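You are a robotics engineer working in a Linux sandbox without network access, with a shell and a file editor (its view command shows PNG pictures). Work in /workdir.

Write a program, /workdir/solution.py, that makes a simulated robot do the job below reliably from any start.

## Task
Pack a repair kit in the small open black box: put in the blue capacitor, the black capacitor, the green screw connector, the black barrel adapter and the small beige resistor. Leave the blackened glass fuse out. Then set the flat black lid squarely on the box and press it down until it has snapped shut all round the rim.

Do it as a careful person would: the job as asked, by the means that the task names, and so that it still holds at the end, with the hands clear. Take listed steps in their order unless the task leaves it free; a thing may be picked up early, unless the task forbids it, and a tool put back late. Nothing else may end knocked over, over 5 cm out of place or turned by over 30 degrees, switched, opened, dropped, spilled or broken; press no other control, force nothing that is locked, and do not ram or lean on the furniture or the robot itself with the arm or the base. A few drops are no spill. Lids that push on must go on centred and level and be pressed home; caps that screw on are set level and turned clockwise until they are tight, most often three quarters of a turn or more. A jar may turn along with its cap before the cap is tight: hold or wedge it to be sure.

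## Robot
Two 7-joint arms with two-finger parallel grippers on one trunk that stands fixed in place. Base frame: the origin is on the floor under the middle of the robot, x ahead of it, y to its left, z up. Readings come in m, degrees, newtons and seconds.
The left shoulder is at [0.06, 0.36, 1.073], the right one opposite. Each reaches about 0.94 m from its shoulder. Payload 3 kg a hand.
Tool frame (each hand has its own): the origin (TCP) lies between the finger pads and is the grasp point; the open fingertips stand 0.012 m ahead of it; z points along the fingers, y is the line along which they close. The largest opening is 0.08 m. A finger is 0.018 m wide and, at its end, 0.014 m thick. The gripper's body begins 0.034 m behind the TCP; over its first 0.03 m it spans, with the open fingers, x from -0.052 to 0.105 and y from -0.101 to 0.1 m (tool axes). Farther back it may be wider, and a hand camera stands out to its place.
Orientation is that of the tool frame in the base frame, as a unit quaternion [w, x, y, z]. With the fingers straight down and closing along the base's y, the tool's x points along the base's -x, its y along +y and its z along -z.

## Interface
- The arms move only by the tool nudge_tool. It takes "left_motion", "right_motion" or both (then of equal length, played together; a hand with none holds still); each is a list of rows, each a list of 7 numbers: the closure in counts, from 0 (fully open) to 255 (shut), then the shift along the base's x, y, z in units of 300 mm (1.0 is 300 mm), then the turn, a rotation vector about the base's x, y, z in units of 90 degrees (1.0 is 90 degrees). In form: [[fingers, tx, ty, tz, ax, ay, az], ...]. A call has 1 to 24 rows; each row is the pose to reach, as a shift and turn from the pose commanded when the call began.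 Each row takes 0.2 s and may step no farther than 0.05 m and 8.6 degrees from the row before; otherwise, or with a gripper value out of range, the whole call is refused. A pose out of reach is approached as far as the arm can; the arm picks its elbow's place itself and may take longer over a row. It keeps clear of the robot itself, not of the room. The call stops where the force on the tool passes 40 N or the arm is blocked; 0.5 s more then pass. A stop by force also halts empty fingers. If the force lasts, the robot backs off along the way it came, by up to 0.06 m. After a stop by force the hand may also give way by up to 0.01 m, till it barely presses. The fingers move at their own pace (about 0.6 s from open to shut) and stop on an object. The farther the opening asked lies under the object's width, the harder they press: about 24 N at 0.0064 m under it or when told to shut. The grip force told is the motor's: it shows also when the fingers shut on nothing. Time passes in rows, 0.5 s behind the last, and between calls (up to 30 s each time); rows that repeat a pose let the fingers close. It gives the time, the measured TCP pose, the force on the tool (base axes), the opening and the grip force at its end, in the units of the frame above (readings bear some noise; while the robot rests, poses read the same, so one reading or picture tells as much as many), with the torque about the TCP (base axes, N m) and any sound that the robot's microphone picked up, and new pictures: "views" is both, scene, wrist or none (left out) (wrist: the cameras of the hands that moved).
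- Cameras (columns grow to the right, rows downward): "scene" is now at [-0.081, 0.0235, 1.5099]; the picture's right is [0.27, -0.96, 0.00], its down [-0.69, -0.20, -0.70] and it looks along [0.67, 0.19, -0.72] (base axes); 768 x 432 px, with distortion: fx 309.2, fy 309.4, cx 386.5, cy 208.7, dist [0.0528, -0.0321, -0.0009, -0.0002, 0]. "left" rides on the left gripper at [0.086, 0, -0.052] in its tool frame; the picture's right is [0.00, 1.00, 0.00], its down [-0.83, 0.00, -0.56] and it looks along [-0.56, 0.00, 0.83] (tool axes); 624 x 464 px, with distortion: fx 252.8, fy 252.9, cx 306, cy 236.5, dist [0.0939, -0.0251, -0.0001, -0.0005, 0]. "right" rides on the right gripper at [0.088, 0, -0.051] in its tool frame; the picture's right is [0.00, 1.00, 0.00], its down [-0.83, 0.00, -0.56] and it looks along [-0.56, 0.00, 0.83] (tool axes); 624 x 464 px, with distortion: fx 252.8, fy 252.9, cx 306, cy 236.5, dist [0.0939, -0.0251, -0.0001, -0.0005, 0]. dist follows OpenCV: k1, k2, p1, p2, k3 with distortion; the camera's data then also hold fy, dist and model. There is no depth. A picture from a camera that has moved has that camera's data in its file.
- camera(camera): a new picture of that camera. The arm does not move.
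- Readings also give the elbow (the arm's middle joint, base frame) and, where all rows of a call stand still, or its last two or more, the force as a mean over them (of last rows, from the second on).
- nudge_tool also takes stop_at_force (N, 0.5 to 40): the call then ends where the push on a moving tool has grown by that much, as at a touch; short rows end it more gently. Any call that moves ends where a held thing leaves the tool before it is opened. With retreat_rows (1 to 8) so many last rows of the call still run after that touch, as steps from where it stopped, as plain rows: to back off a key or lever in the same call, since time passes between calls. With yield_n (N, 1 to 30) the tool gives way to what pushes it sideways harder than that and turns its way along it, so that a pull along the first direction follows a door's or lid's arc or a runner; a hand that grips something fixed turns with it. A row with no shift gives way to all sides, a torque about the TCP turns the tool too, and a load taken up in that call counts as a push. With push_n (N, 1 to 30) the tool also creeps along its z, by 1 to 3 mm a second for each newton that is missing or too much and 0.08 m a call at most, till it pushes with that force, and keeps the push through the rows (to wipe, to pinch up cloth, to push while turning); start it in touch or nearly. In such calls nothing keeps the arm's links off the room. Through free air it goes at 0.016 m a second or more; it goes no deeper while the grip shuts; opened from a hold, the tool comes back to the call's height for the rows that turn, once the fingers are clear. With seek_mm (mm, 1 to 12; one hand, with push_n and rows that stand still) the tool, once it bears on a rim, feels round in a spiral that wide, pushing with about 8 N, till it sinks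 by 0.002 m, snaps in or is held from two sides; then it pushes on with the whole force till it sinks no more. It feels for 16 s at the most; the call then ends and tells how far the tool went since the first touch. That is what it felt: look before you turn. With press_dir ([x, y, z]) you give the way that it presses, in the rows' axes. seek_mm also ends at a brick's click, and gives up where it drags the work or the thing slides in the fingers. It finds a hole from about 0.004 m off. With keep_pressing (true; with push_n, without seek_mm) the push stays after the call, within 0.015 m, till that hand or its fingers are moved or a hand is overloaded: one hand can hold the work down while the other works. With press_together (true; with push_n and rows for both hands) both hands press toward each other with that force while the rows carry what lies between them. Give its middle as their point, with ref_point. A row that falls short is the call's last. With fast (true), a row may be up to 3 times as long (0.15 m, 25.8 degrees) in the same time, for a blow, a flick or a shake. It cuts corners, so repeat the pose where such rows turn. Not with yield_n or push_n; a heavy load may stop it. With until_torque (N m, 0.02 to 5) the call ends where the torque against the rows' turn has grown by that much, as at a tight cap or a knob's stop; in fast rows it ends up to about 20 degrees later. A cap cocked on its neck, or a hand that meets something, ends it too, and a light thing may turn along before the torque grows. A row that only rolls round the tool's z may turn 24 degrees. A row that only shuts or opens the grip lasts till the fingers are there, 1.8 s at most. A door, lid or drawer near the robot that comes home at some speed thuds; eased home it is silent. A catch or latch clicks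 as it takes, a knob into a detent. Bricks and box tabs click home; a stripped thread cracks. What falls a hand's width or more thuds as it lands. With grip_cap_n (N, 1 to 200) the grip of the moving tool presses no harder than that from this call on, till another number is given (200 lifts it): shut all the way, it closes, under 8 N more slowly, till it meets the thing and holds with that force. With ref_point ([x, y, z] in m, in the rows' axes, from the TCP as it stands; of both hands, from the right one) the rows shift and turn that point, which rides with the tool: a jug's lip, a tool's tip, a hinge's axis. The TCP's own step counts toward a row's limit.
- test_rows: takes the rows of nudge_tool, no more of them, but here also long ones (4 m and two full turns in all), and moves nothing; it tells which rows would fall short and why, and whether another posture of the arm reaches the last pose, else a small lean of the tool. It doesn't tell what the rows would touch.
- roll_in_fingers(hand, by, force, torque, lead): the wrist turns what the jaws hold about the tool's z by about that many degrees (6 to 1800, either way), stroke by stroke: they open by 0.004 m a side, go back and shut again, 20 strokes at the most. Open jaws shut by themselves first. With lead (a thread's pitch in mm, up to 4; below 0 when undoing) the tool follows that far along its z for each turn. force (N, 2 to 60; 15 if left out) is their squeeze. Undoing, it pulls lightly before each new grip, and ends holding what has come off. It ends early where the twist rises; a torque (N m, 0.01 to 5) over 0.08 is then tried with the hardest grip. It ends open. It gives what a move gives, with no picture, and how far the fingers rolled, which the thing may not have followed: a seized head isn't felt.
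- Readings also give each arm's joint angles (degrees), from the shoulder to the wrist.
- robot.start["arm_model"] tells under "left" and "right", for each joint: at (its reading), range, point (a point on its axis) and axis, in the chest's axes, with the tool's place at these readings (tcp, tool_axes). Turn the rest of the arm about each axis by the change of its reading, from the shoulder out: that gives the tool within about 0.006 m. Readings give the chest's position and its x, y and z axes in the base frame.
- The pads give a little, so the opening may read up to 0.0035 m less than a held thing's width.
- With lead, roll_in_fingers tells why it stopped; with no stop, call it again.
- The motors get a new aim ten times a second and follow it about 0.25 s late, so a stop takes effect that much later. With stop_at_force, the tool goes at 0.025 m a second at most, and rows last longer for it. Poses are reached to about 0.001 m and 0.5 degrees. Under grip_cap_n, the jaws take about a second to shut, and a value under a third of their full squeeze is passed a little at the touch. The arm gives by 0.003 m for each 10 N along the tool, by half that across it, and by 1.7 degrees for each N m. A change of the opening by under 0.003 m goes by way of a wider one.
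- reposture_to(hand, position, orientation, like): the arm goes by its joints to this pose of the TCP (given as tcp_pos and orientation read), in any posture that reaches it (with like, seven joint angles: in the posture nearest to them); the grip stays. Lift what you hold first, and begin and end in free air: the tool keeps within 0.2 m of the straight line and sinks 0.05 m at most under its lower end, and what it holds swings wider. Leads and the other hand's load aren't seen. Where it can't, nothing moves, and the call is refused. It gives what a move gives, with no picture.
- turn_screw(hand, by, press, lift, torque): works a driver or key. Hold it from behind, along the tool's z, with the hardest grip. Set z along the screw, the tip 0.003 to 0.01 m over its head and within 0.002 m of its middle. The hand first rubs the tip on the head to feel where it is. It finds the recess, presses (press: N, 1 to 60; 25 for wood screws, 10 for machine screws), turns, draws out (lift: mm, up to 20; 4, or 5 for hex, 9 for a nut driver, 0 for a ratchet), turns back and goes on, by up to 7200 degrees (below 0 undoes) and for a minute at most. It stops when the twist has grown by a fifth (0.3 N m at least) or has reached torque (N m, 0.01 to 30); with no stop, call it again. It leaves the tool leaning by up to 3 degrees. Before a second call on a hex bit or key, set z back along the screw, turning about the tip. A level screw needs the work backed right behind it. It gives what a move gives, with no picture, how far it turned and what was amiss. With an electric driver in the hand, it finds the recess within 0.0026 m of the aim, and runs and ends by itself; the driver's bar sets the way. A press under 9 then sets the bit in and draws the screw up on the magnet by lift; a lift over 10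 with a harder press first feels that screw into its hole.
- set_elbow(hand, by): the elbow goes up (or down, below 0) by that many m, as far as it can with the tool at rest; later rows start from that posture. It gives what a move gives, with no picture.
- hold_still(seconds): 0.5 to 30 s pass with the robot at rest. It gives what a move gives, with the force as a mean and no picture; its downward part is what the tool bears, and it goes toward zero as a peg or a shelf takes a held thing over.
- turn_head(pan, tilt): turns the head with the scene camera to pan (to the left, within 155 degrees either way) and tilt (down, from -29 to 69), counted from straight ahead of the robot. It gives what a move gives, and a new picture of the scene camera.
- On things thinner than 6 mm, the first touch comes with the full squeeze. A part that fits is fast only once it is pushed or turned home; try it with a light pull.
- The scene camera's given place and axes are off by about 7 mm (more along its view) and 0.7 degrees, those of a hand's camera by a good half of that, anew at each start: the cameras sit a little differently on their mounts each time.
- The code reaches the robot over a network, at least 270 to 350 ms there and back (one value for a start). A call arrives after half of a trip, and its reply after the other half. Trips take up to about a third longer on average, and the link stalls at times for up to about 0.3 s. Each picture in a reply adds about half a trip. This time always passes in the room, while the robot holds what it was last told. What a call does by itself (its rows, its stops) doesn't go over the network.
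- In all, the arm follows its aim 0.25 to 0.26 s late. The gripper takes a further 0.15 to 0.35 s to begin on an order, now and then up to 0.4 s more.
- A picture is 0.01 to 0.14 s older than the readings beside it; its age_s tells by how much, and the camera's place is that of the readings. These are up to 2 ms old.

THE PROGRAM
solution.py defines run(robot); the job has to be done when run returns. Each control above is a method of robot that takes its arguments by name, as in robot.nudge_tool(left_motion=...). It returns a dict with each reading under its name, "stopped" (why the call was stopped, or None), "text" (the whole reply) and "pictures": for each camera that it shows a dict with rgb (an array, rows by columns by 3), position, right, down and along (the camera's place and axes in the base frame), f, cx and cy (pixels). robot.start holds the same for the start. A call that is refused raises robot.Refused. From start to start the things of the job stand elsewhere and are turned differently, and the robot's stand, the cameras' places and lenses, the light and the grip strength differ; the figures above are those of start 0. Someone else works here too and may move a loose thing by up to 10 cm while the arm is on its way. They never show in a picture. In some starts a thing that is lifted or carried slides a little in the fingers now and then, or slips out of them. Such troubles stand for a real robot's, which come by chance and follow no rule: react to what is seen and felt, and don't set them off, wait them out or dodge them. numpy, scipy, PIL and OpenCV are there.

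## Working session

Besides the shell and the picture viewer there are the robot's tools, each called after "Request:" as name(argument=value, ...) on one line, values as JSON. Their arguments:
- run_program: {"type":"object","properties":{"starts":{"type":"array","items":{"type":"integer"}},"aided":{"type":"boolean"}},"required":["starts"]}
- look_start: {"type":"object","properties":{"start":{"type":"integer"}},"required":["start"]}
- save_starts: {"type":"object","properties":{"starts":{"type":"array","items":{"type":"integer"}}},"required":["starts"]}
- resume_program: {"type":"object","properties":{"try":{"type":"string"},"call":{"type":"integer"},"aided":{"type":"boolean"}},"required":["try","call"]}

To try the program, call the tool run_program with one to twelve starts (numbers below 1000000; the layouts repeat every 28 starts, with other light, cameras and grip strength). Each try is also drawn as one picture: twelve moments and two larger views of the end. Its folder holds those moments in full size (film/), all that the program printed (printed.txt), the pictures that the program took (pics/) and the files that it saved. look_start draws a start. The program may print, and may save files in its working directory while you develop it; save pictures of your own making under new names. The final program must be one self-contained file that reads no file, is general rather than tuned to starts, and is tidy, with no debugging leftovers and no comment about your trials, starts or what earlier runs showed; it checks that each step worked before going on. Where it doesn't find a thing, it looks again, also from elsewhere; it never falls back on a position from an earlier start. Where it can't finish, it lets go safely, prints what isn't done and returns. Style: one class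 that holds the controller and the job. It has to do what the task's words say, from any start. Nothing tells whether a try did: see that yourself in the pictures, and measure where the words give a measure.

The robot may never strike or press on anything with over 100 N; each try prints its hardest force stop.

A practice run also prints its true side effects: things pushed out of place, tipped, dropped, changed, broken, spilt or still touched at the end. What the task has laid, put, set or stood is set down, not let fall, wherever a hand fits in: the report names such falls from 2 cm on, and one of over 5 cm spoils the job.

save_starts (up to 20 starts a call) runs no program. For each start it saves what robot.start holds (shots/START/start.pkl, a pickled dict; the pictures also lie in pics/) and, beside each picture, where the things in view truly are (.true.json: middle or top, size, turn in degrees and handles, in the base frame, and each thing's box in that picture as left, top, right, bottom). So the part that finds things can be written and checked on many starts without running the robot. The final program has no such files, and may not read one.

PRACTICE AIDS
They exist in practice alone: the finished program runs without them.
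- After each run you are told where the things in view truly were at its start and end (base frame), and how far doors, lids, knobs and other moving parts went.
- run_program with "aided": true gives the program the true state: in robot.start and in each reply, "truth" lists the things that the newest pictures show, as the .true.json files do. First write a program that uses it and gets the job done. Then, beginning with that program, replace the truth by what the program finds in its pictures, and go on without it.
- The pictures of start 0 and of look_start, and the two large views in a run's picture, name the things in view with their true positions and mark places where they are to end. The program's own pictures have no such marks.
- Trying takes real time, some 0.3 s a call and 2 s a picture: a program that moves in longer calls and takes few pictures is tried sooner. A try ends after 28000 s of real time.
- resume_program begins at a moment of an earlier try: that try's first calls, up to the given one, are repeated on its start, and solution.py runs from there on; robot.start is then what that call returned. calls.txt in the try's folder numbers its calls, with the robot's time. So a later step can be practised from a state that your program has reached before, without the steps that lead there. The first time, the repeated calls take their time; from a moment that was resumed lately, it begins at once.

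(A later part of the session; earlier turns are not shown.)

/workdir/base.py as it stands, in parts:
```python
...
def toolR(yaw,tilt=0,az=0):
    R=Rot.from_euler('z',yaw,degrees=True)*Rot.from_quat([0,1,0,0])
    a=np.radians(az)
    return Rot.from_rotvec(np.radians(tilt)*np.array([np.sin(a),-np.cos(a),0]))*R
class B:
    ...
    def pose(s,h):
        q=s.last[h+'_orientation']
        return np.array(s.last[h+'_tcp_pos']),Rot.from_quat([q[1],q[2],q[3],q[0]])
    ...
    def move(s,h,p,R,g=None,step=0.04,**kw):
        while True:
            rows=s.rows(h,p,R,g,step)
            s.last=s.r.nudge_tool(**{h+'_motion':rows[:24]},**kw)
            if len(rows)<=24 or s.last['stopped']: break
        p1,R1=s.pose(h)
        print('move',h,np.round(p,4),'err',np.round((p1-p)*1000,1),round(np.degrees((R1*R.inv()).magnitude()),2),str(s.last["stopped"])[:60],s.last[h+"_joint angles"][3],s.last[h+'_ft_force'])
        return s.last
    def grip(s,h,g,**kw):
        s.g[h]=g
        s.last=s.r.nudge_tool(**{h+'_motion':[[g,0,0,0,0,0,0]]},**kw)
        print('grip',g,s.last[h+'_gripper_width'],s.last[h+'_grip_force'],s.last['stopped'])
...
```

Request:
run_program(starts=[4,8,14,17,20,16], aided=true)

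```text
start 4: the program ran to its end; ended at 75 s after 58 calls; force stops 0; side effects: none; picture: runs/011_start4/film.png
truly, at the start (base frame, m): capacitor middle [0.7, 0.187, 0.748], turned 0.0 degrees; project box middle [0.566, -0.04, 0.756], turned -175.0 degrees; capacitor middle [0.79, 0.188, 0.748], turned 0.0 degrees; screw connector middle [0.797, 0.234, 0.745], turned 89.0 degrees; barrel adapter middle [0.66, -0.038, 0.746], turned 0.0 degrees; small resistor middle [0.645, 0.212, 0.744], turned 79.0 degrees; project box lid middle [0.75, -0.12, 0.744], turned 0.0 degrees; blackened fuse middle [0.88, -0.03, 0.743], turned 0.0 degrees
truly, at the end (base frame, m): capacitor middle [0.7, 0.187, 0.748], turned 0.0 degrees; project box middle [0.566, -0.04, 0.756], turned -175.0 degrees; capacitor middle [0.79, 0.188, 0.748], turned 0.0 degrees; screw connector middle [0.797, 0.234, 0.745], turned 89.0 degrees; barrel adapter middle [0.66, -0.038, 0.746], turned 0.0 degrees; small resistor middle [0.645, 0.212, 0.744], turned 79.0 degrees; project box lid middle [0.561, -0.04, 0.777], turned 5.0 degrees; blackened fuse middle [0.88, -0.03, 0.743], turned 0.0 degrees; microfibre cloth middle [0.761, 0.521, 0.743]
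(6, 0, 0) above (6.1, 0.5, 0.0, 0, [0.78, 0.79], [0.74, 0.773], 0)
0.796 [0.6, -1.1, -0.7] [-0.03, 0.02, -0.01]
0.795 [0.0, 1.0, 0.4] [0.06, 0.0, 0.01]
0.7937 [-0.4, 0.7, 0.3] [0.0, 0.02, 0.04]
0.7928 [-0.2, 0.2, -0.8] [-0.01, -0.01, 0.01]
0.7917 [0.3, -0.2, 0.4] [0.03, 0.03, -0.01]
0.7917 [-0.1, -0.9, -0.3] [0.0, 0.02, 0.01]
0.7904 [0.9, -0.1, 0.6] [-0.02, 0.03, 0.0]
0.7896 [-0.3, 0.3, 0.2] [0.01, -0.04, 0.0]
0.7895 [-0.4, -0.4, 2.1] [-0.02, -0.01, 0.0]
0.7895 [-1.0, -0.4, 4.5] [-0.07, -0.01, -0.02]
set (6.1, 0.5, 0.0, 0, [0.773, 0.782], [0.74, 0.773], 0)
lifted (6.1, 0.5, 0.0, 0, [0.791, 0.801], [0.74, 0.773], 0) [0.0, 0.3, -0.5]
set again 0.7897 (5.1, 0.6, 0.0, 0, [0.773, 0.783], [0.74, 0.773], 0)
free (5.1, 0.6, 0.0, 0, [0.773, 0.782], [0.74, 0.773], 0)
touch 0.7894
pressed 0.7889
end (5.0, -0.4, 0.0, 0, [0.773, 0.782], [0.74, 0.773], 0)

start 8: the program ran to its end; ended at 76 s after 57 calls; force stops 0; side effects: none; picture: runs/011_start8/film.png
truly, at the start (base frame, m): capacitor middle [0.7, 0.137, 0.748], turned 0.0 degrees; project box middle [0.583, -0.014, 0.756], turned 111.0 degrees; capacitor middle [0.79, 0.138, 0.748], turned 0.0 degrees; screw connector middle [0.631, 0.119, 0.745], turned 49.0 degrees; barrel adapter middle [0.66, -0.088, 0.746], turned 0.0 degrees; small resistor middle [0.741, 0.286, 0.744], turned 13.0 degrees; project box lid middle [0.75, -0.17, 0.744], turned 0.0 degrees; blackened fuse middle [0.88, -0.08, 0.743], turned 0.0 degrees; microfibre cloth middle [0.761, 0.471, 0.743]
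truly, at the end (base frame, m): capacitor middle [0.7, 0.137, 0.748], turned 0.0 degrees; project box middle [0.582, -0.017, 0.756], turned 111.0 degrees; capacitor middle [0.79, 0.138, 0.748], turned 0.0 degrees; screw connector middle [0.631, 0.119, 0.745], turned 49.0 degrees; barrel adapter middle [0.66, -0.088, 0.746], turned 0.0 degrees; small resistor middle [0.741, 0.286, 0.744], turned 13.0 degrees; project box lid middle [0.582, -0.017, 0.778], turned 111.0 degrees; microfibre cloth middle [0.761, 0.471, 0.743]
(0, 3, 0) above (-1.2, 2.6, 0.0, 0, [0.781, 0.791], [0.74, 0.773], 0)
0.7967 [0.2, 0.0, -0.1] [-0.01, -0.01, 0.0]
0.7967 [-0.6, 0.0, -0.8] [0.0, 0.04, 0.0]
0.7946 [-0.4, 0.1, -0.3] [-0.02, -0.01, 0.0]
0.7939 [-0.1, -0.1, -0.1] [0.0, 0.0, -0.04]
0.7928 [-0.3, 1.1, -0.7] [0.0, 0.02, 0.02]
0.7906 [0.1, -0.2, 0.0] [-0.03, -0.01, -0.02]
0.7895 [0.5, 0.1, 1.0] [0.03, 0.04, -0.01]
0.7894 [0.5, 0.1, 2.6] [0.11, 0.12, 0.01]
0.7894 [-0.7, -0.6, 4.9] [0.08, 0.08, 0.04]
set (-1.4, 4.8, 0.0, 0, [0.773, 0.782], [0.74, 0.773], 0)
lifted (-1.2, 2.6, 0.0, 0, [0.793, 0.802], [0.74, 0.773], 0) [-0.2, 0.0, 0.1]
set again 0.7909 (-1.2, 2.6, 0.0, 0, [0.774, 0.784], [0.74, 0.773], 0)
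free (-1.2, 2.6, 0.0, 0, [0.774, 0.783], [0.74, 0.773], 0)
touch 0.7907
HEARD ['heard: snap'] 0.7891
pressed 0.7891
end (0.0, 0.0, 0.0, 0, [0.773, 0.782], [0.74, 0.773], 0)

start 14: the program ran to its end; ended at 74 s after 58 calls; force stops 0; side effects: none; picture: runs/011_start14/film.png
truly, at the start (base frame, m): capacitor middle [0.7, 0.137, 0.748], turned 0.0 degrees; project box middle [0.578, 0.028, 0.756], turned 108.0 degrees; capacitor middle [0.79, 0.138, 0.748], turned 0.0 degrees; screw connector middle [0.777, 0.025, 0.745], turned 0.0 degrees; barrel adapter middle [0.66, -0.088, 0.746], turned 0.0 degrees; small resistor middle [0.537, 0.201, 0.744], turned 0.0 degrees; project box lid middle [0.75, -0.17, 0.744], turned 0.0 degrees; blackened fuse middle [0.88, -0.08, 0.743], turned 0.0 degrees; microfibre cloth middle [0.761, 0.471, 0.743]
truly, at the end (base frame, m): capacitor middle [0.7, 0.137, 0.748], turned 0.0 degrees; project box middle [0.579, 0.027, 0.756], turned 108.0 degrees; capacitor middle [0.79, 0.138, 0.748], turned 0.0 degrees; screw connector middle [0.777, 0.025, 0.745], turned 0.0 degrees; barrel adapter middle [0.66, -0.088, 0.746], turned 0.0 degrees; small resistor middle [0.537, 0.201, 0.744], turned 0.0 degrees; project box lid middle [0.578, 0.027, 0.779], turned 112.0 degrees; blackened fuse middle [0.88, -0.08, 0.743], turned 0.0 degrees; microfibre cloth middle [0.761, 0.471, 0.743]
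(0, 0, 4) above (-1.3, -0.6, 4.0, 0, [0.781, 0.79], [0.74, 0.773], 0)
0.7967 [-0.6, -0.2, 0.3] [-0.03, 0.0, 0.0]
0.7955 [1.0, -0.1, -0.2] [-0.02, -0.03, 0.03]
0.7956 [-1.0, -0.2, -0.7] [0.04, 0.0, 0.04]
0.7947 [0.1, -0.4, 0.1] [-0.02, -0.01, -0.02]
0.7929 [-0.5, 0.7, 0.9] [-0.03, 0.04, -0.01]
0.7918 [-0.5, -0.2, 0.4] [0.02, -0.01, -0.03]
0.7908 [0.0, 0.5, -0.2] [-0.03, 0.0, -0.01]
0.7908 [-0.3, -1.1, -0.3] [0.01, -0.02, 0.05]
0.7908 [0.1, -0.1, 2.8] [0.04, 0.03, -0.03]
0.7908 [0.5, -0.1, 4.5] [0.0, 0.05, 0.01]
set (0.0, 0.0, 4.0, 0, [0.774, 0.783], [0.74, 0.773], 0)
lifted (1.0, -0.3, 4.0, 0, [0.791, 0.8], [0.74, 0.773], 0) [-0.3, 1.2, -0.8]
set again 0.7908 (0.0, 0.0, 4.0, 0, [0.774, 0.783], [0.74, 0.773], 0)
HEARD ['heard: snap'] 0.7908
free (0.0, 0.0, 4.0, 0, [0.774, 0.783], [0.74, 0.773], 0)
touch 0.7907
pressed 0.7904
end (0.3, 1.0, 4.0, 0, [0.774, 0.783], [0.74, 0.773], 0)

start 17: the program ran to its end; ended at 75 s after 57 calls; force stops 0; side effects: none; picture: runs/011_start17/film.png
truly, at the start (base frame, m): capacitor middle [0.75, 0.187, 0.748], turned 0.0 degrees; project box middle [0.603, -0.005, 0.756], turned 171.0 degrees; capacitor middle [0.84, 0.188, 0.748], turned 0.0 degrees; screw connector middle [0.658, -0.101, 0.745], turned 177.0 degrees; barrel adapter middle [0.71, -0.038, 0.746], turned 0.0 degrees; small resistor middle [0.668, 0.186, 0.744], turned 163.0 degrees; project box lid middle [0.8, -0.12, 0.744], turned 0.0 degrees; blackened fuse middle [0.93, -0.03, 0.743], turned 0.0 degrees
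truly, at the end (base frame, m): capacitor middle [0.75, 0.187, 0.748], turned 0.0 degrees; project box middle [0.603, -0.003, 0.756], turned 170.0 degrees; capacitor middle [0.84, 0.188, 0.748], turned 0.0 degrees; screw connector middle [0.658, -0.101, 0.745], turned 177.0 degrees; barrel adapter middle [0.71, -0.038, 0.746], turned 0.0 degrees; small resistor middle [0.668, 0.186, 0.744], turned 163.0 degrees; project box lid middle [0.603, -0.003, 0.779], turned -9.0 degrees; blackened fuse middle [0.93, -0.03, 0.743], turned 0.0 degrees; microfibre cloth middle [0.811, 0.521, 0.743]
(0, 0, 0) above (2.0, 0.3, 0.0, 0, [0.78, 0.79], [0.74, 0.773], 0)
0.7966 [0.6, 0.1, -0.6] [0.0, -0.03, -0.01]
0.7953 [-0.3, 0.0, -0.1] [-0.01, -0.03, 0.01]
0.794 [0.5, -0.9, -0.3] [-0.01, -0.02, 0.01]
0.793 [0.0, 0.0, 0.3] [0.01, 0.04, -0.01]
0.7921 [0.4, 0.1, 0.0] [0.03, 0.0, -0.01]
0.7911 [0.2, 0.3, 1.5] [0.01, -0.04, -0.03]
0.7908 [0.5, 1.0, 2.1] [0.01, -0.13, -0.01]
0.7909 [-0.1, -0.7, 2.7] [0.01, -0.13, -0.01]
0.7908 [-0.6, -0.1, 4.4] [-0.01, -0.15, 0.01]
set (0.0, 0.0, 0.0, 0, [0.774, 0.783], [0.74, 0.773], 0)
lifted (0.0, 0.0, 0.0, 0, [0.791, 0.801], [0.74, 0.773], 0) [1.1, -0.8, -1.0]
set again 0.7909 (0.0, 0.0, 1.0, 0, [0.774, 0.784], [0.74, 0.773], 0)
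free (0.0, 0.0, 1.0, 0, [0.774, 0.783], [0.74, 0.773], 0)
HEARD ['heard: snap'] 0.7908
touch 0.7908
pressed 0.7905
end (0.0, 0.0, 1.0, 0, [0.774, 0.783], [0.74, 0.773], 0)

start 20: the program ran to its end; ended at 75 s after 58 calls; force stops 0; side effects: none; picture: runs/011_start20/film.png
truly, at the start (base frame, m): capacitor middle [0.75, 0.087, 0.748], turned 0.0 degrees; project box middle [0.617, 0.026, 0.756], turned -39.0 degrees; capacitor middle [0.84, 0.088, 0.748], turned 0.0 degrees; screw connector middle [0.704, -0.046, 0.745], turned 174.0 degrees; barrel adapter middle [0.71, -0.138, 0.746], turned 0.0 degrees; small resistor middle [0.644, 0.218, 0.744], turned -8.0 degrees; project box lid middle [0.8, -0.22, 0.744], turned 0.0 degrees
truly, at the end (base frame, m): capacitor middle [0.75, 0.087, 0.748], turned 0.0 degrees; project box middle [0.619, 0.027, 0.756], turned -39.0 degrees; capacitor middle [0.84, 0.088, 0.748], turned 0.0 degrees; screw connector middle [0.704, -0.046, 0.745], turned 174.0 degrees; barrel adapter middle [0.71, -0.138, 0.746], turned 0.0 degrees; small resistor middle [0.644, 0.218, 0.744], turned -8.0 degrees; project box lid middle [0.622, 0.034, 0.777], turned -39.0 degrees; blackened fuse middle [0.93, -0.13, 0.743], turned 0.0 degrees; microfibre cloth middle [0.811, 0.421, 0.743]
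(0, 10, 0) above (-0.4, 10.0, 0.0, 1, [0.78, 0.79], [0.74, 0.773], 0)
0.7958 [0.6, 0.3, 0.5] [0.05, 0.01, 0.03]
0.7947 [-0.3, 0.9, 0.2] [-0.01, 0.02, 0.0]
0.7939 [0.1, -1.0, 0.2] [-0.01, 0.0, -0.01]
0.793 [0.3, -0.1, 0.4] [-0.01, 0.01, 0.02]
0.792 [-0.3, -0.5, -0.6] [0.02, 0.04, -0.02]
0.7909 [-0.5, -0.2, -0.6] [-0.03, -0.02, 0.02]
0.791 [0.7, -1.5, 0.1] [0.04, 0.01, 0.0]
0.7896 [-0.2, 0.6, 0.7] [0.0, 0.01, 0.02]
0.7895 [-0.3, -0.5, 2.4] [0.02, -0.07, 0.03]
0.7893 [-1.9, -1.5, 6.3] [0.01, -0.06, 0.01]
set (-0.9, 12.2, 0.0, 0, [0.773, 0.782], [0.74, 0.773], 0)
lifted (-1.1, 9.4, 0.0, 0, [0.791, 0.801], [0.74, 0.773], 0) [-0.2, -0.6, 0.2]
set again 0.7896 (-1.1, 9.4, 0.0, 0, [0.773, 0.783], [0.74, 0.773], 0)
free (-1.1, 9.4, 0.0, 0, [0.773, 0.782], [0.74, 0.773], 0)
touch 0.7892
pressed 0.789
end (-2.1, 7.3, 0.0, 0, [0.773, 0.782], [0.74, 0.773], 0)

start 16: the program ran to its end; ended at 83 s after 60 calls; force stops 1, the hardest at 40 N; side effects: none; picture: runs/011_start16/film.png
truly, at the start (base frame, m): capacitor middle [0.7, 0.137, 0.748], turned 0.0 degrees; project box middle [0.745, -0.064, 0.756], turned -130.0 degrees; capacitor middle [0.79, 0.138, 0.748], turned 0.0 degrees; screw connector middle [0.593, 0.242, 0.745], turned -117.0 degrees; barrel adapter middle [0.66, -0.088, 0.746], turned 0.0 degrees; small resistor middle [0.716, 0.248, 0.744], turned 135.0 degrees; project box lid middle [0.75, -0.17, 0.744], turned 0.0 degrees
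truly, at the end (base frame, m): capacitor middle [0.7, 0.137, 0.748], turned 0.0 degrees; project box middle [0.814, -0.006, 0.756], turned -130.0 degrees; capacitor middle [0.79, 0.138, 0.748], turned 0.0 degrees; screw connector middle [0.593, 0.242, 0.745], turned -117.0 degrees; barrel adapter middle [0.66, -0.088, 0.746], turned 0.0 degrees; small resistor middle [0.716, 0.248, 0.744], turned 135.0 degrees; blackened fuse middle [0.88, -0.08, 0.743], turned 0.0 degrees; project box lid middle [0.75, -0.17, 0.744], turned 1.0 degrees; microfibre cloth middle [0.761, 0.471, 0.743]
(2, 0, 0) above (156.5, 60.8, -49.0, 0, [0.74, 0.749], [0.74, 0.773], 0)
0.7959 [0.1, -0.6, 0.5] [0.05, -0.02, -0.02]
0.795 [0.0, 0.4, -0.4] [0.01, -0.02, 0.05]
0.7938 [-0.4, -0.2, -0.9] [0.01, -0.01, 0.03]
0.7929 [0.6, 0.1, -0.2] [-0.01, 0.03, 0.01]
0.792 [-0.1, 1.1, -0.5] [-0.01, 0.01, 0.0]
0.7909 [-0.4, 0.2, -0.4] [0.01, 0.0, 0.0]
0.79 [0.4, -0.8, -0.1] [-0.01, 0.0, -0.01]
0.7892 [-0.1, -0.4, 0.0] [-0.03, 0.05, 0.01]
0.7882 [0.4, 0.3, -0.4] [0.01, 0.01, 0.01]
0.787 [-0.1, 0.1, -0.4] [0.02, -0.01, 0.02]
0.7862 [-0.6, 0.5, 0.2] [-0.03, -0.02, 0.01]
0.7852 [-0.1, -0.6, -0.6] [-0.04, 0.02, -0.01]
set (156.5, 60.8, -49.0, 0, [0.74, 0.749], [0.74, 0.773], 0)
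lifted (156.5, 60.8, -49.0, 0, [0.74, 0.749], [0.74, 0.773], 0) [-0.3, -0.9, 0.6]
set again 0.7795 (156.5, 60.8, -49.0, 0, [0.74, 0.749], [0.74, 0.773], 0)
free (157.4, 56.7, -50.0, 0, [0.74, 0.749], [0.781, 0.814], 0)
touch 0.8101
pressed 0.7963
end (166.8, 56.4, -49.0, 0, [0.74, 0.749], [0.74, 0.773], 0)
```

View /workdir/runs/011_start17/film.png

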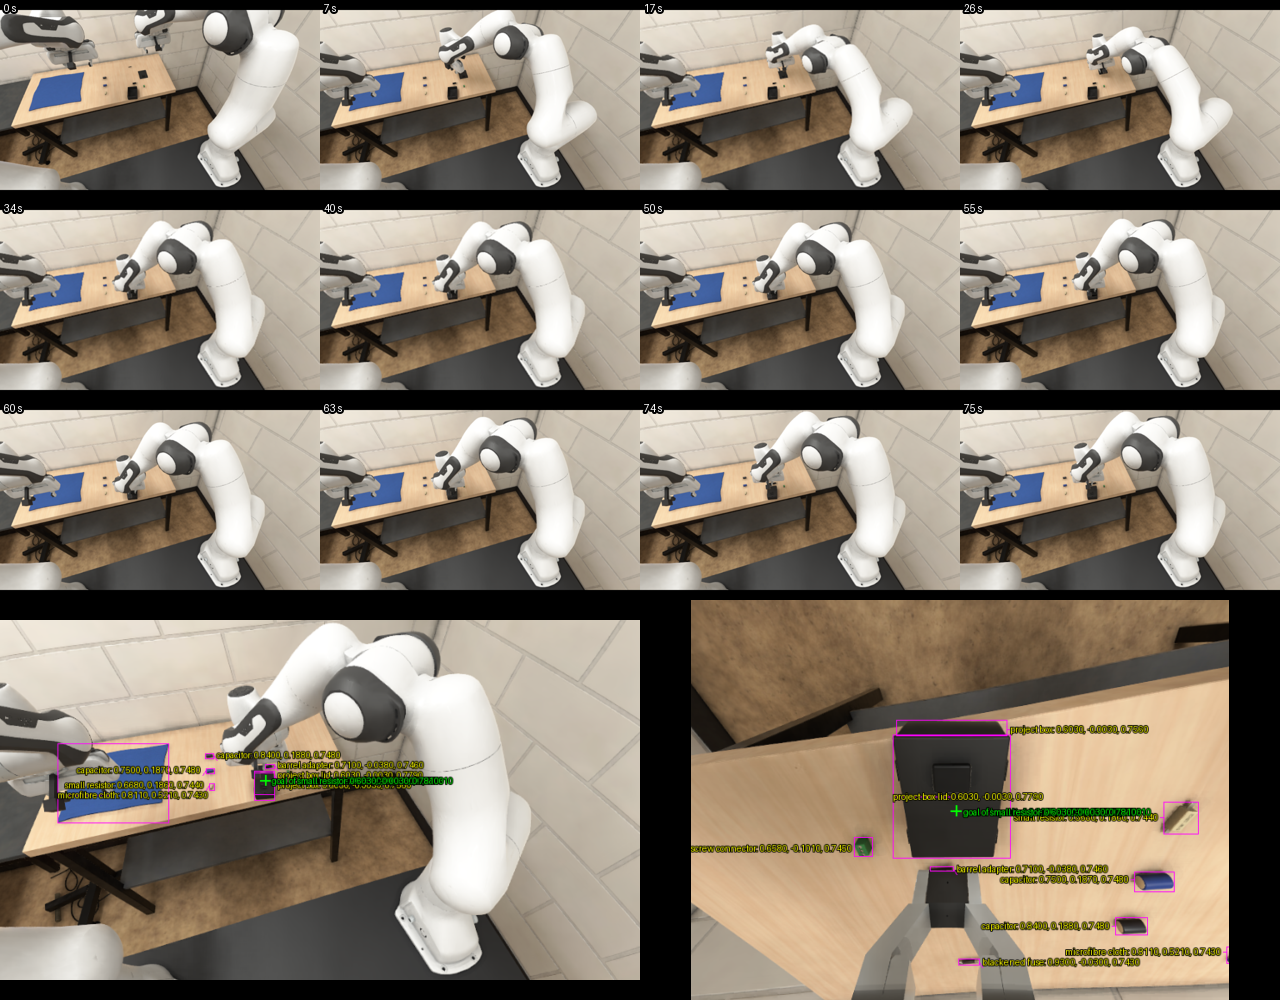

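```bash
cd /workdir && cat runs/011_start16/calls.txt | head -24; ls runs/011_start16/film; grep -n "push\|snap\|heard" runs/005_start47/printed.txt | head -30 | cut -c1-160
```

```text
1 1.8 s nudge_tool
2 4.2 s nudge_tool
3 6.6 s nudge_tool
4 7.0 s camera
5 7.5 s camera
6 11.8 s nudge_tool
7 12.1 s camera
8 13.3 s nudge_tool
9 14.7 s hold_still
10 15.8 s nudge_tool
11 17.1 s hold_still
12 19.0 s nudge_tool
13 20.3 s hold_still
14 21.4 s nudge_tool
15 22.7 s hold_still
16 24.0 s nudge_tool
17 25.4 s nudge_tool
18 25.8 s camera
19 28.8 s nudge_tool
20 29.1 s camera
21 30.5 s nudge_tool
22 31.8 s hold_still
23 32.9 s nudge_tool
24 34.2 s hold_still
00_0s.png
01_8s.png
02_17s.png
03_29s.png
04_35s.png
05_47s.png
06_56s.png
07_61s.png
08_66s.png
09_74s.png
10_81s.png
11_83s.png
30:push 8 [0.7048, 0.0506, 0.7904] [-1.3, -0.4, 9.7] None
32:push 15 [0.7054, 0.0512, 0.7893] [-3.0, -3.0, 14.7] None
33:    >> ['heard: snap']
34:push 22 [0.7058, 0.0515, 0.7893] [-3.8, -1.9, 21.6] None
36:push 30 [0.7066, 0.0519, 0.7892] [-5.0, -4.3, 30.2] None
43:push 10 [0.6677, 0.0249, 0.7891] [-1.2, -1.2, 9.5] None
45:push 20 [0.6685, 0.0255, 0.7891] [-2.3, -2.6, 20.3] None
47:push 30 [0.6696, 0.026, 0.789] [-4.0, -2.5, 30.5] None
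54:push 10 [0.6669, 0.0784, 0.7893] [-1.5, -0.4, 11.0] None
56:push 20 [0.6684, 0.0794, 0.7892] [-4.1, -2.0, 20.9] None
58:push 30 [0.6694, 0.0798, 0.7888] [-3.7, -1.9, 29.4] None
65:push 10 [0.7385, 0.0232, 0.7893] [-1.2, -0.9, 10.8] None
67:push 20 [0.7394, 0.024, 0.7891] [-2.8, -2.7, 17.9] None
69:push 30 [0.7407, 0.0243, 0.7891] [-4.2, -2.1, 29.6] None
76:push 10 [0.7365, 0.0736, 0.7893] [-1.1, 0.9, 9.9] None
78:push 20 [0.7368, 0.0738, 0.7892] [-0.7, 0.4, 20.4] None
80:push 30 [0.7371, 0.0742, 0.7892] [-0.9, -2.1, 29.1] None
```

```bash
cd /workdir && cat > e9.py <<'E'
import io,contextlib
def run(robot):
  out=[]
  with contextlib.redirect_stdout(io.StringIO()):
    b=B(robot); Z=np.array([0,0,1.]); h='right'
    nt=robot.nudge_tool
    class W:
        def __getattr__(s,k): return getattr(robot,k)
        def nudge_tool(s,**k):
            r=nt(**k); hl=[l for l in r['text'].split('\n') if 'heard' in l]
            if hl: out.append(('HEARD',hl,r['right_tcp_pos'][2]))
            return r
    b.r=W()
    b.move('left',[0.5,0.42,0.98],toolR(0))
    b.move(h,[0.62,-0.1,0.9],toolR(60),g=130); b.move(h,[0.7,-0.05,0.88],toolR(120))
    def th(n):
        t=b.th(n,'scene') or b.th(n,h)
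        return np.array(t[0]['centre'])*[1,1,0],t[0]['yaw'],t[0]
    def U(y): return np.array([np.cos(np.radians(y)),np.sin(np.radians(y)),0])
    def exact(p,R,**k):
        b.move(h,p,R,**k); b.last=robot.hold_still(seconds=0.5); b.move(h,p,R); b.last=robot.hold_still(seconds=0.5)
    def rel():
        lc,ly,lt=th('project box lid'); bc,by,bt=th('project box')
        return round(float((lc-bc)@U(by)*1000),1),round(float((lc-bc)@U(by+90)*1000),1),(ly-by+90)%180-90,lt['tilt'],lt['centre'][2],bt['foot_top_z'],bt['tilt']
    bc,by,_=th('project box'); kind={-175:0,111:1,108:2,171:3,-39:4,-130:5}.get(int(by),0)
    du,dv,dy,quick=[(0,0,0,0),(0,0,0,1),(0,0,4,0),(0,0,0,1),(0,4,0,1),(2,0,0,0)][kind]
    lc,ly,lt=th('project box lid'); z=0.7562
    ty=(ly+45)%180-45
    k=lc-0.025*U(ly)
    b.move(h,k+0.84*Z,toolR(ty),g=130)
    lc,ly,lt=th('project box lid'); k=lc-0.025*U(ly)
    exact(k+0.82*Z,toolR(ty)); exact(k+z*Z,toolR(ty),step=0.015); b.grip(h,255)
    p0,R0=b.pose(h); off=R0.inv().apply(lc-p0*[1,1,0]); 
    b.move(h,p0*[1,1,0]+0.805*Z,R0)
    bc,by,_=th('project box'); d=(by-ly+45)%180-45
    R=Rot.from_euler('z',d+dy,degrees=True)*toolR(ty); p=bc+(du*U(by)+dv*U(by+90))/1000-R.apply(off)*[1,1,0]
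    b.move(h,p+0.805*Z,R); bc,by,_=th('project box'); p=bc+(du*U(by)+dv*U(by+90))/1000-R.apply(off)*[1,1,0]
    exact(p+0.797*Z,R); out.append(((du,dv,dy,quick),'above',rel()))
    b.move(h,p+0.785*Z,R,step=0.0006,stop_at_force=2); out.append(('set',b.pose(h)[0][2],rel()))
    b.grip(h,130); b.move(h,p+0.82*Z,R); out.append(('free',rel())); bc,by,_=th('project box')
    def press(u,v,forces,step=0.0006):
        q=bc+u*U(ly+d)+v*U(ly+d+90)
        b.move(h,q+0.805*Z,R,g=255); b.move(h,q+0.795*Z,R); b.move(h,q+0.783*Z,R,step=step,stop_at_force=2 if step<0.001 else 4); zs=[b.pose(h)[0][2]]
        for f in forces:
            b.last=b.r.nudge_tool(right_motion=[[255,0,0,0,0,0,0]]*8,push_n=f); zs.append((round(b.last['right_ft_force'][2]),float(b.pose(h)[0][2])))
        out.append(('press',u,v,zs))
        b.move(h,b.pose(h)[0]+0.035*Z,R); b.move(h,q+0.805*Z,R)
    press(0.003,0,(5,8,11,14,17,20,25,30) if not quick else (10,20,30),0.003 if quick else 0.0006)
    for u,v in ((.036,.018),(.036,-.018),(-.04,-.018),(-.04,.018)): press(u*1.0,v,(15,30))
    press(0.003,0,(10,))
    out.append(('end',rel())); lc,ly2,lt=th('project box lid'); k=lc-0.025*U(ly2)
    b.move(h,k+0.81*Z,R,g=130); exact(k+0.791*Z,R); b.grip(h,255); b.move(h,k+0.80*Z,R,step=0.003); out.append(('pull',rel())); b.move(h,k+0.791*Z,R,step=0.002); b.grip(h,130); b.move(h,k+0.83*Z,R)
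  for o in out: print(*o)
E
cat base.py e9.py > solution.py
```

```text
(no output)
```

Request:
run_program(starts=[4,8,14,17,20], aided=true)

```text
start 4: the program ran to its end; ended at 142 s after 96 calls; force stops 0; side effects: none; picture: runs/012_start4/film.png
truly, at the start (base frame, m): capacitor middle [0.7, 0.187, 0.748], turned 0.0 degrees; project box middle [0.566, -0.04, 0.756], turned -175.0 degrees; capacitor middle [0.79, 0.188, 0.748], turned 0.0 degrees; screw connector middle [0.797, 0.234, 0.745], turned 89.0 degrees; barrel adapter middle [0.66, -0.038, 0.746], turned 0.0 degrees; small resistor middle [0.645, 0.212, 0.744], turned 79.0 degrees; project box lid middle [0.75, -0.12, 0.744], turned 0.0 degrees; blackened fuse middle [0.88, -0.03, 0.743], turned 0.0 degrees
truly, at the end (base frame, m): capacitor middle [0.7, 0.187, 0.748], turned 0.0 degrees; project box middle [0.572, -0.036, 0.756], turned -176.0 degrees; capacitor middle [0.79, 0.188, 0.748], turned 0.0 degrees; screw connector middle [0.797, 0.234, 0.745], turned 89.0 degrees; barrel adapter middle [0.66, -0.038, 0.746], turned 0.0 degrees; small resistor middle [0.645, 0.212, 0.744], turned 79.0 degrees; project box lid middle [0.573, -0.036, 0.779], turned 4.0 degrees; blackened fuse middle [0.88, -0.03, 0.743], turned 0.0 degrees; microfibre cloth middle [0.761, 0.521, 0.743]
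(0, 0, 0, 0) above (0.0, 0.0, 0.0, 1, 0.786, [0.74, 0.773], 0)
set 0.7911 (0.1, 1.0, 0.0, 1, 0.779, [0.74, 0.773], 0)
free (0.1, 1.0, 0.0, 0, 0.779, [0.74, 0.773], 0)
HEARD ['heard: snap'] 0.7906
press 0.003 0 [np.float64(0.7906), (4, 0.7906), (9, 0.7906), (10, 0.7906), (13, 0.7906), (16, 0.7906), (21, 0.7906), (25, 0.7905), (30, 0.7905)]
press 0.036 0.018 [np.float64(0.7908), (16, 0.7905), (31, 0.7902)]
press 0.036 -0.018 [np.float64(0.7907), (14, 0.7907), (30, 0.7904)]
press -0.04 -0.018 [np.float64(0.7908), (15, 0.7905), (29, 0.7903)]
press -0.04 0.018 [np.float64(0.7906), (14, 0.7904), (29, 0.7902)]
press 0.003 0 [np.float64(0.7906), (9, 0.7907)]
end (0.1, 1.0, 0.0, 0, 0.779, [0.74, 0.773], 0)
pull (0.0, 0.0, 0.0, 0, 0.788, [0.749, 0.782], 0)

start 8: the program ran to its end; ended at 134 s after 91 calls; force stops 1, the hardest at 40 N; side effects: none; picture: runs/012_start8/film.png
truly, at the start (base frame, m): capacitor middle [0.7, 0.137, 0.748], turned 0.0 degrees; project box middle [0.583, -0.014, 0.756], turned 111.0 degrees; capacitor middle [0.79, 0.138, 0.748], turned 0.0 degrees; screw connector middle [0.631, 0.119, 0.745], turned 49.0 degrees; barrel adapter middle [0.66, -0.088, 0.746], turned 0.0 degrees; small resistor middle [0.741, 0.286, 0.744], turned 13.0 degrees; project box lid middle [0.75, -0.17, 0.744], turned 0.0 degrees; blackened fuse middle [0.88, -0.08, 0.743], turned 0.0 degrees; microfibre cloth middle [0.761, 0.471, 0.743]
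truly, at the end (base frame, m): capacitor middle [0.7, 0.137, 0.748], turned 0.0 degrees; project box middle [0.591, -0.011, 0.756], turned 111.0 degrees; capacitor middle [0.79, 0.138, 0.748], turned 0.0 degrees; screw connector middle [0.631, 0.119, 0.745], turned 49.0 degrees; barrel adapter middle [0.66, -0.088, 0.746], turned 0.0 degrees; small resistor middle [0.741, 0.286, 0.744], turned 13.0 degrees; project box lid middle [0.591, -0.011, 0.778], turned 112.0 degrees; microfibre cloth middle [0.761, 0.471, 0.743]
(0, 0, 0, 1) above (0.0, 0.0, 0.0, 0, 0.785, [0.74, 0.773], 0)
set 0.7909 (0.0, 0.0, 0.0, 0, 0.779, [0.74, 0.773], 0)
free (0.0, 0.0, 0.0, 0, 0.779, [0.74, 0.773], 0)
HEARD ['heard: snap'] 0.7894
press 0.003 0 [np.float64(0.7909), (10, 0.7905), (20, 0.7894), (30, 0.7893)]
press 0.036 0.018 [np.float64(0.7894), (16, 0.7891), (31, 0.7891)]
press 0.036 -0.018 [np.float64(0.7894), (14, 0.7893), (27, 0.7891)]
press -0.04 -0.018 [np.float64(0.7944), (15, 0.7943), (27, 0.7941)]
press -0.04 0.018 [np.float64(0.7943), (16, 0.7941), (27, 0.7938)]
press 0.003 0 [np.float64(0.7896), (10, 0.7894)]
end (0.0, 0.0, 1.0, 0, 0.778, [0.74, 0.773], 0)
pull (0.0, 0.0, 1.0, 0, 0.787, [0.749, 0.782], 0)

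start 14: the program ran to its end; ended at 141 s after 96 calls; force stops 0; side effects: none; picture: runs/012_start14/film.png
truly, at the start (base frame, m): capacitor middle [0.7, 0.137, 0.748], turned 0.0 degrees; project box middle [0.578, 0.028, 0.756], turned 108.0 degrees; capacitor middle [0.79, 0.138, 0.748], turned 0.0 degrees; screw connector middle [0.777, 0.025, 0.745], turned 0.0 degrees; barrel adapter middle [0.66, -0.088, 0.746], turned 0.0 degrees; small resistor middle [0.537, 0.201, 0.744], turned 0.0 degrees; project box lid middle [0.75, -0.17, 0.744], turned 0.0 degrees; blackened fuse middle [0.88, -0.08, 0.743], turned 0.0 degrees; microfibre cloth middle [0.761, 0.471, 0.743]
truly, at the end (base frame, m): capacitor middle [0.7, 0.137, 0.748], turned 0.0 degrees; project box middle [0.58, 0.03, 0.756], turned 108.0 degrees; capacitor middle [0.79, 0.138, 0.748], turned 0.0 degrees; screw connector middle [0.777, 0.025, 0.745], turned 0.0 degrees; barrel adapter middle [0.66, -0.088, 0.746], turned 0.0 degrees; small resistor middle [0.537, 0.201, 0.744], turned 0.0 degrees; project box lid middle [0.581, 0.029, 0.779], turned 112.0 degrees; blackened fuse middle [0.88, -0.08, 0.743], turned 0.0 degrees; microfibre cloth middle [0.761, 0.471, 0.743]
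(0, 0, 4, 0) above (-2.2, -0.3, 4.0, 0, 0.785, [0.74, 0.773], 0)
set 0.791 (0.0, 0.0, 4.0, 0, 0.779, [0.74, 0.773], 0)
free (0.0, 0.0, 4.0, 0, 0.779, [0.74, 0.773], 0)
HEARD ['heard: snap'] 0.791
press 0.003 0 [np.float64(0.791), (5, 0.7909), (7, 0.7908), (11, 0.7905), (15, 0.7904), (17, 0.7904), (21, 0.7904), (25, 0.7906), (33, 0.7904)]
press 0.036 0.018 [np.float64(0.7907), (15, 0.7904), (30, 0.7904)]
press 0.036 -0.018 [np.float64(0.7909), (15, 0.7904), (29, 0.7902)]
press -0.04 -0.018 [np.float64(0.7956), (14, 0.7956), (30, 0.7954)]
press -0.04 0.018 [np.float64(0.7957), (13, 0.7953), (29, 0.7948)]
press 0.003 0 [np.float64(0.7909), (8, 0.7907)]
end (0.0, 0.0, 4.0, 0, 0.779, [0.74, 0.773], 0)
pull (0.0, 0.0, 4.0, 1, 0.789, [0.749, 0.783], 1)

start 17: the program ran to its end; ended at 134 s after 91 calls; force stops 0; side effects: none; picture: runs/012_start17/film.png
truly, at the start (base frame, m): capacitor middle [0.75, 0.187, 0.748], turned 0.0 degrees; project box middle [0.603, -0.005, 0.756], turned 171.0 degrees; capacitor middle [0.84, 0.188, 0.748], turned 0.0 degrees; screw connector middle [0.658, -0.101, 0.745], turned 177.0 degrees; barrel adapter middle [0.71, -0.038, 0.746], turned 0.0 degrees; small resistor middle [0.668, 0.186, 0.744], turned 163.0 degrees; project box lid middle [0.8, -0.12, 0.744], turned 0.0 degrees; blackened fuse middle [0.93, -0.03, 0.743], turned 0.0 degrees
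truly, at the end (base frame, m): capacitor middle [0.75, 0.187, 0.748], turned 0.0 degrees; project box middle [0.61, -0.002, 0.756], turned 170.0 degrees; capacitor middle [0.84, 0.188, 0.748], turned 0.0 degrees; screw connector middle [0.658, -0.101, 0.745], turned 177.0 degrees; barrel adapter middle [0.71, -0.038, 0.746], turned 0.0 degrees; small resistor middle [0.668, 0.186, 0.744], turned 163.0 degrees; project box lid middle [0.61, -0.002, 0.779], turned -9.0 degrees; blackened fuse middle [0.93, -0.03, 0.743], turned 0.0 degrees; microfibre cloth middle [0.811, 0.521, 0.743]
(0, 0, 0, 1) above (2.0, 0.3, 0.0, 0, 0.785, [0.74, 0.773], 0)
set 0.791 (0.0, 0.0, 0.0, 0, 0.779, [0.74, 0.773], 0)
free (0.2, -1.0, 0.0, 0, 0.779, [0.74, 0.773], 0)
HEARD ['heard: snap'] 0.7905
press 0.003 0 [np.float64(0.7905), (11, 0.7906), (19, 0.7905), (30, 0.7905)]
press 0.036 0.018 [np.float64(0.7907), (15, 0.7905), (32, 0.7904)]
press 0.036 -0.018 [np.float64(0.7906), (15, 0.7903), (29, 0.7903)]
press -0.04 -0.018 [np.float64(0.7908), (14, 0.7904), (29, 0.7901)]
press -0.04 0.018 [np.float64(0.7906), (15, 0.7905), (30, 0.7904)]
press 0.003 0 [np.float64(0.7907), (11, 0.7904)]
end (0.0, 0.0, 0.0, 0, 0.779, [0.74, 0.773], 0)
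pull (0.0, 0.0, 1.0, 1, 0.787, [0.748, 0.782], 1)

start 20: the program ran to its end; ended at 130 s after 91 calls; force stops 0; side effects: none; picture: runs/012_start20/film.png
truly, at the start (base frame, m): capacitor middle [0.75, 0.087, 0.748], turned 0.0 degrees; project box middle [0.617, 0.026, 0.756], turned -39.0 degrees; capacitor middle [0.84, 0.088, 0.748], turned 0.0 degrees; screw connector middle [0.704, -0.046, 0.745], turned 174.0 degrees; barrel adapter middle [0.71, -0.138, 0.746], turned 0.0 degrees; small resistor middle [0.644, 0.218, 0.744], turned -8.0 degrees; project box lid middle [0.8, -0.22, 0.744], turned 0.0 degrees
truly, at the end (base frame, m): capacitor middle [0.75, 0.087, 0.748], turned 0.0 degrees; project box middle [0.623, 0.032, 0.756], turned -39.0 degrees; capacitor middle [0.84, 0.088, 0.748], turned 0.0 degrees; screw connector middle [0.704, -0.046, 0.745], turned 174.0 degrees; barrel adapter middle [0.71, -0.138, 0.746], turned 0.0 degrees; small resistor middle [0.644, 0.218, 0.744], turned -8.0 degrees; project box lid middle [0.625, 0.035, 0.777], turned -39.0 degrees; blackened fuse middle [0.93, -0.13, 0.743], turned 0.0 degrees; microfibre cloth middle [0.811, 0.421, 0.743]
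(0, 4, 0, 1) above (0.4, 4.2, 0.0, 0, 0.785, [0.74, 0.773], 0)
set 0.79 (0.4, 4.2, 0.0, 0, 0.778, [0.74, 0.773], 0)
HEARD ['heard: snap'] 0.79
free (0.4, 4.2, 0.0, 0, 0.777, [0.74, 0.773], 0)
press 0.003 0 [np.float64(0.7895), (8, 0.7891), (19, 0.789), (29, 0.7889)]
press 0.036 0.018 [np.float64(0.7894), (15, 0.7892), (30, 0.7887)]
press 0.036 -0.018 [np.float64(0.7893), (15, 0.7889), (31, 0.7889)]
press -0.04 -0.018 [np.float64(0.7893), (14, 0.7891), (29, 0.7887)]
press -0.04 0.018 [np.float64(0.7943), (15, 0.794), (29, 0.7938)]
press 0.003 0 [np.float64(0.7893), (11, 0.7892)]
end (-0.2, 5.0, 0.0, 0, 0.777, [0.74, 0.773], 0)
pull (-0.2, 5.0, 0.0, 0, 0.787, [0.749, 0.782], 0)
```

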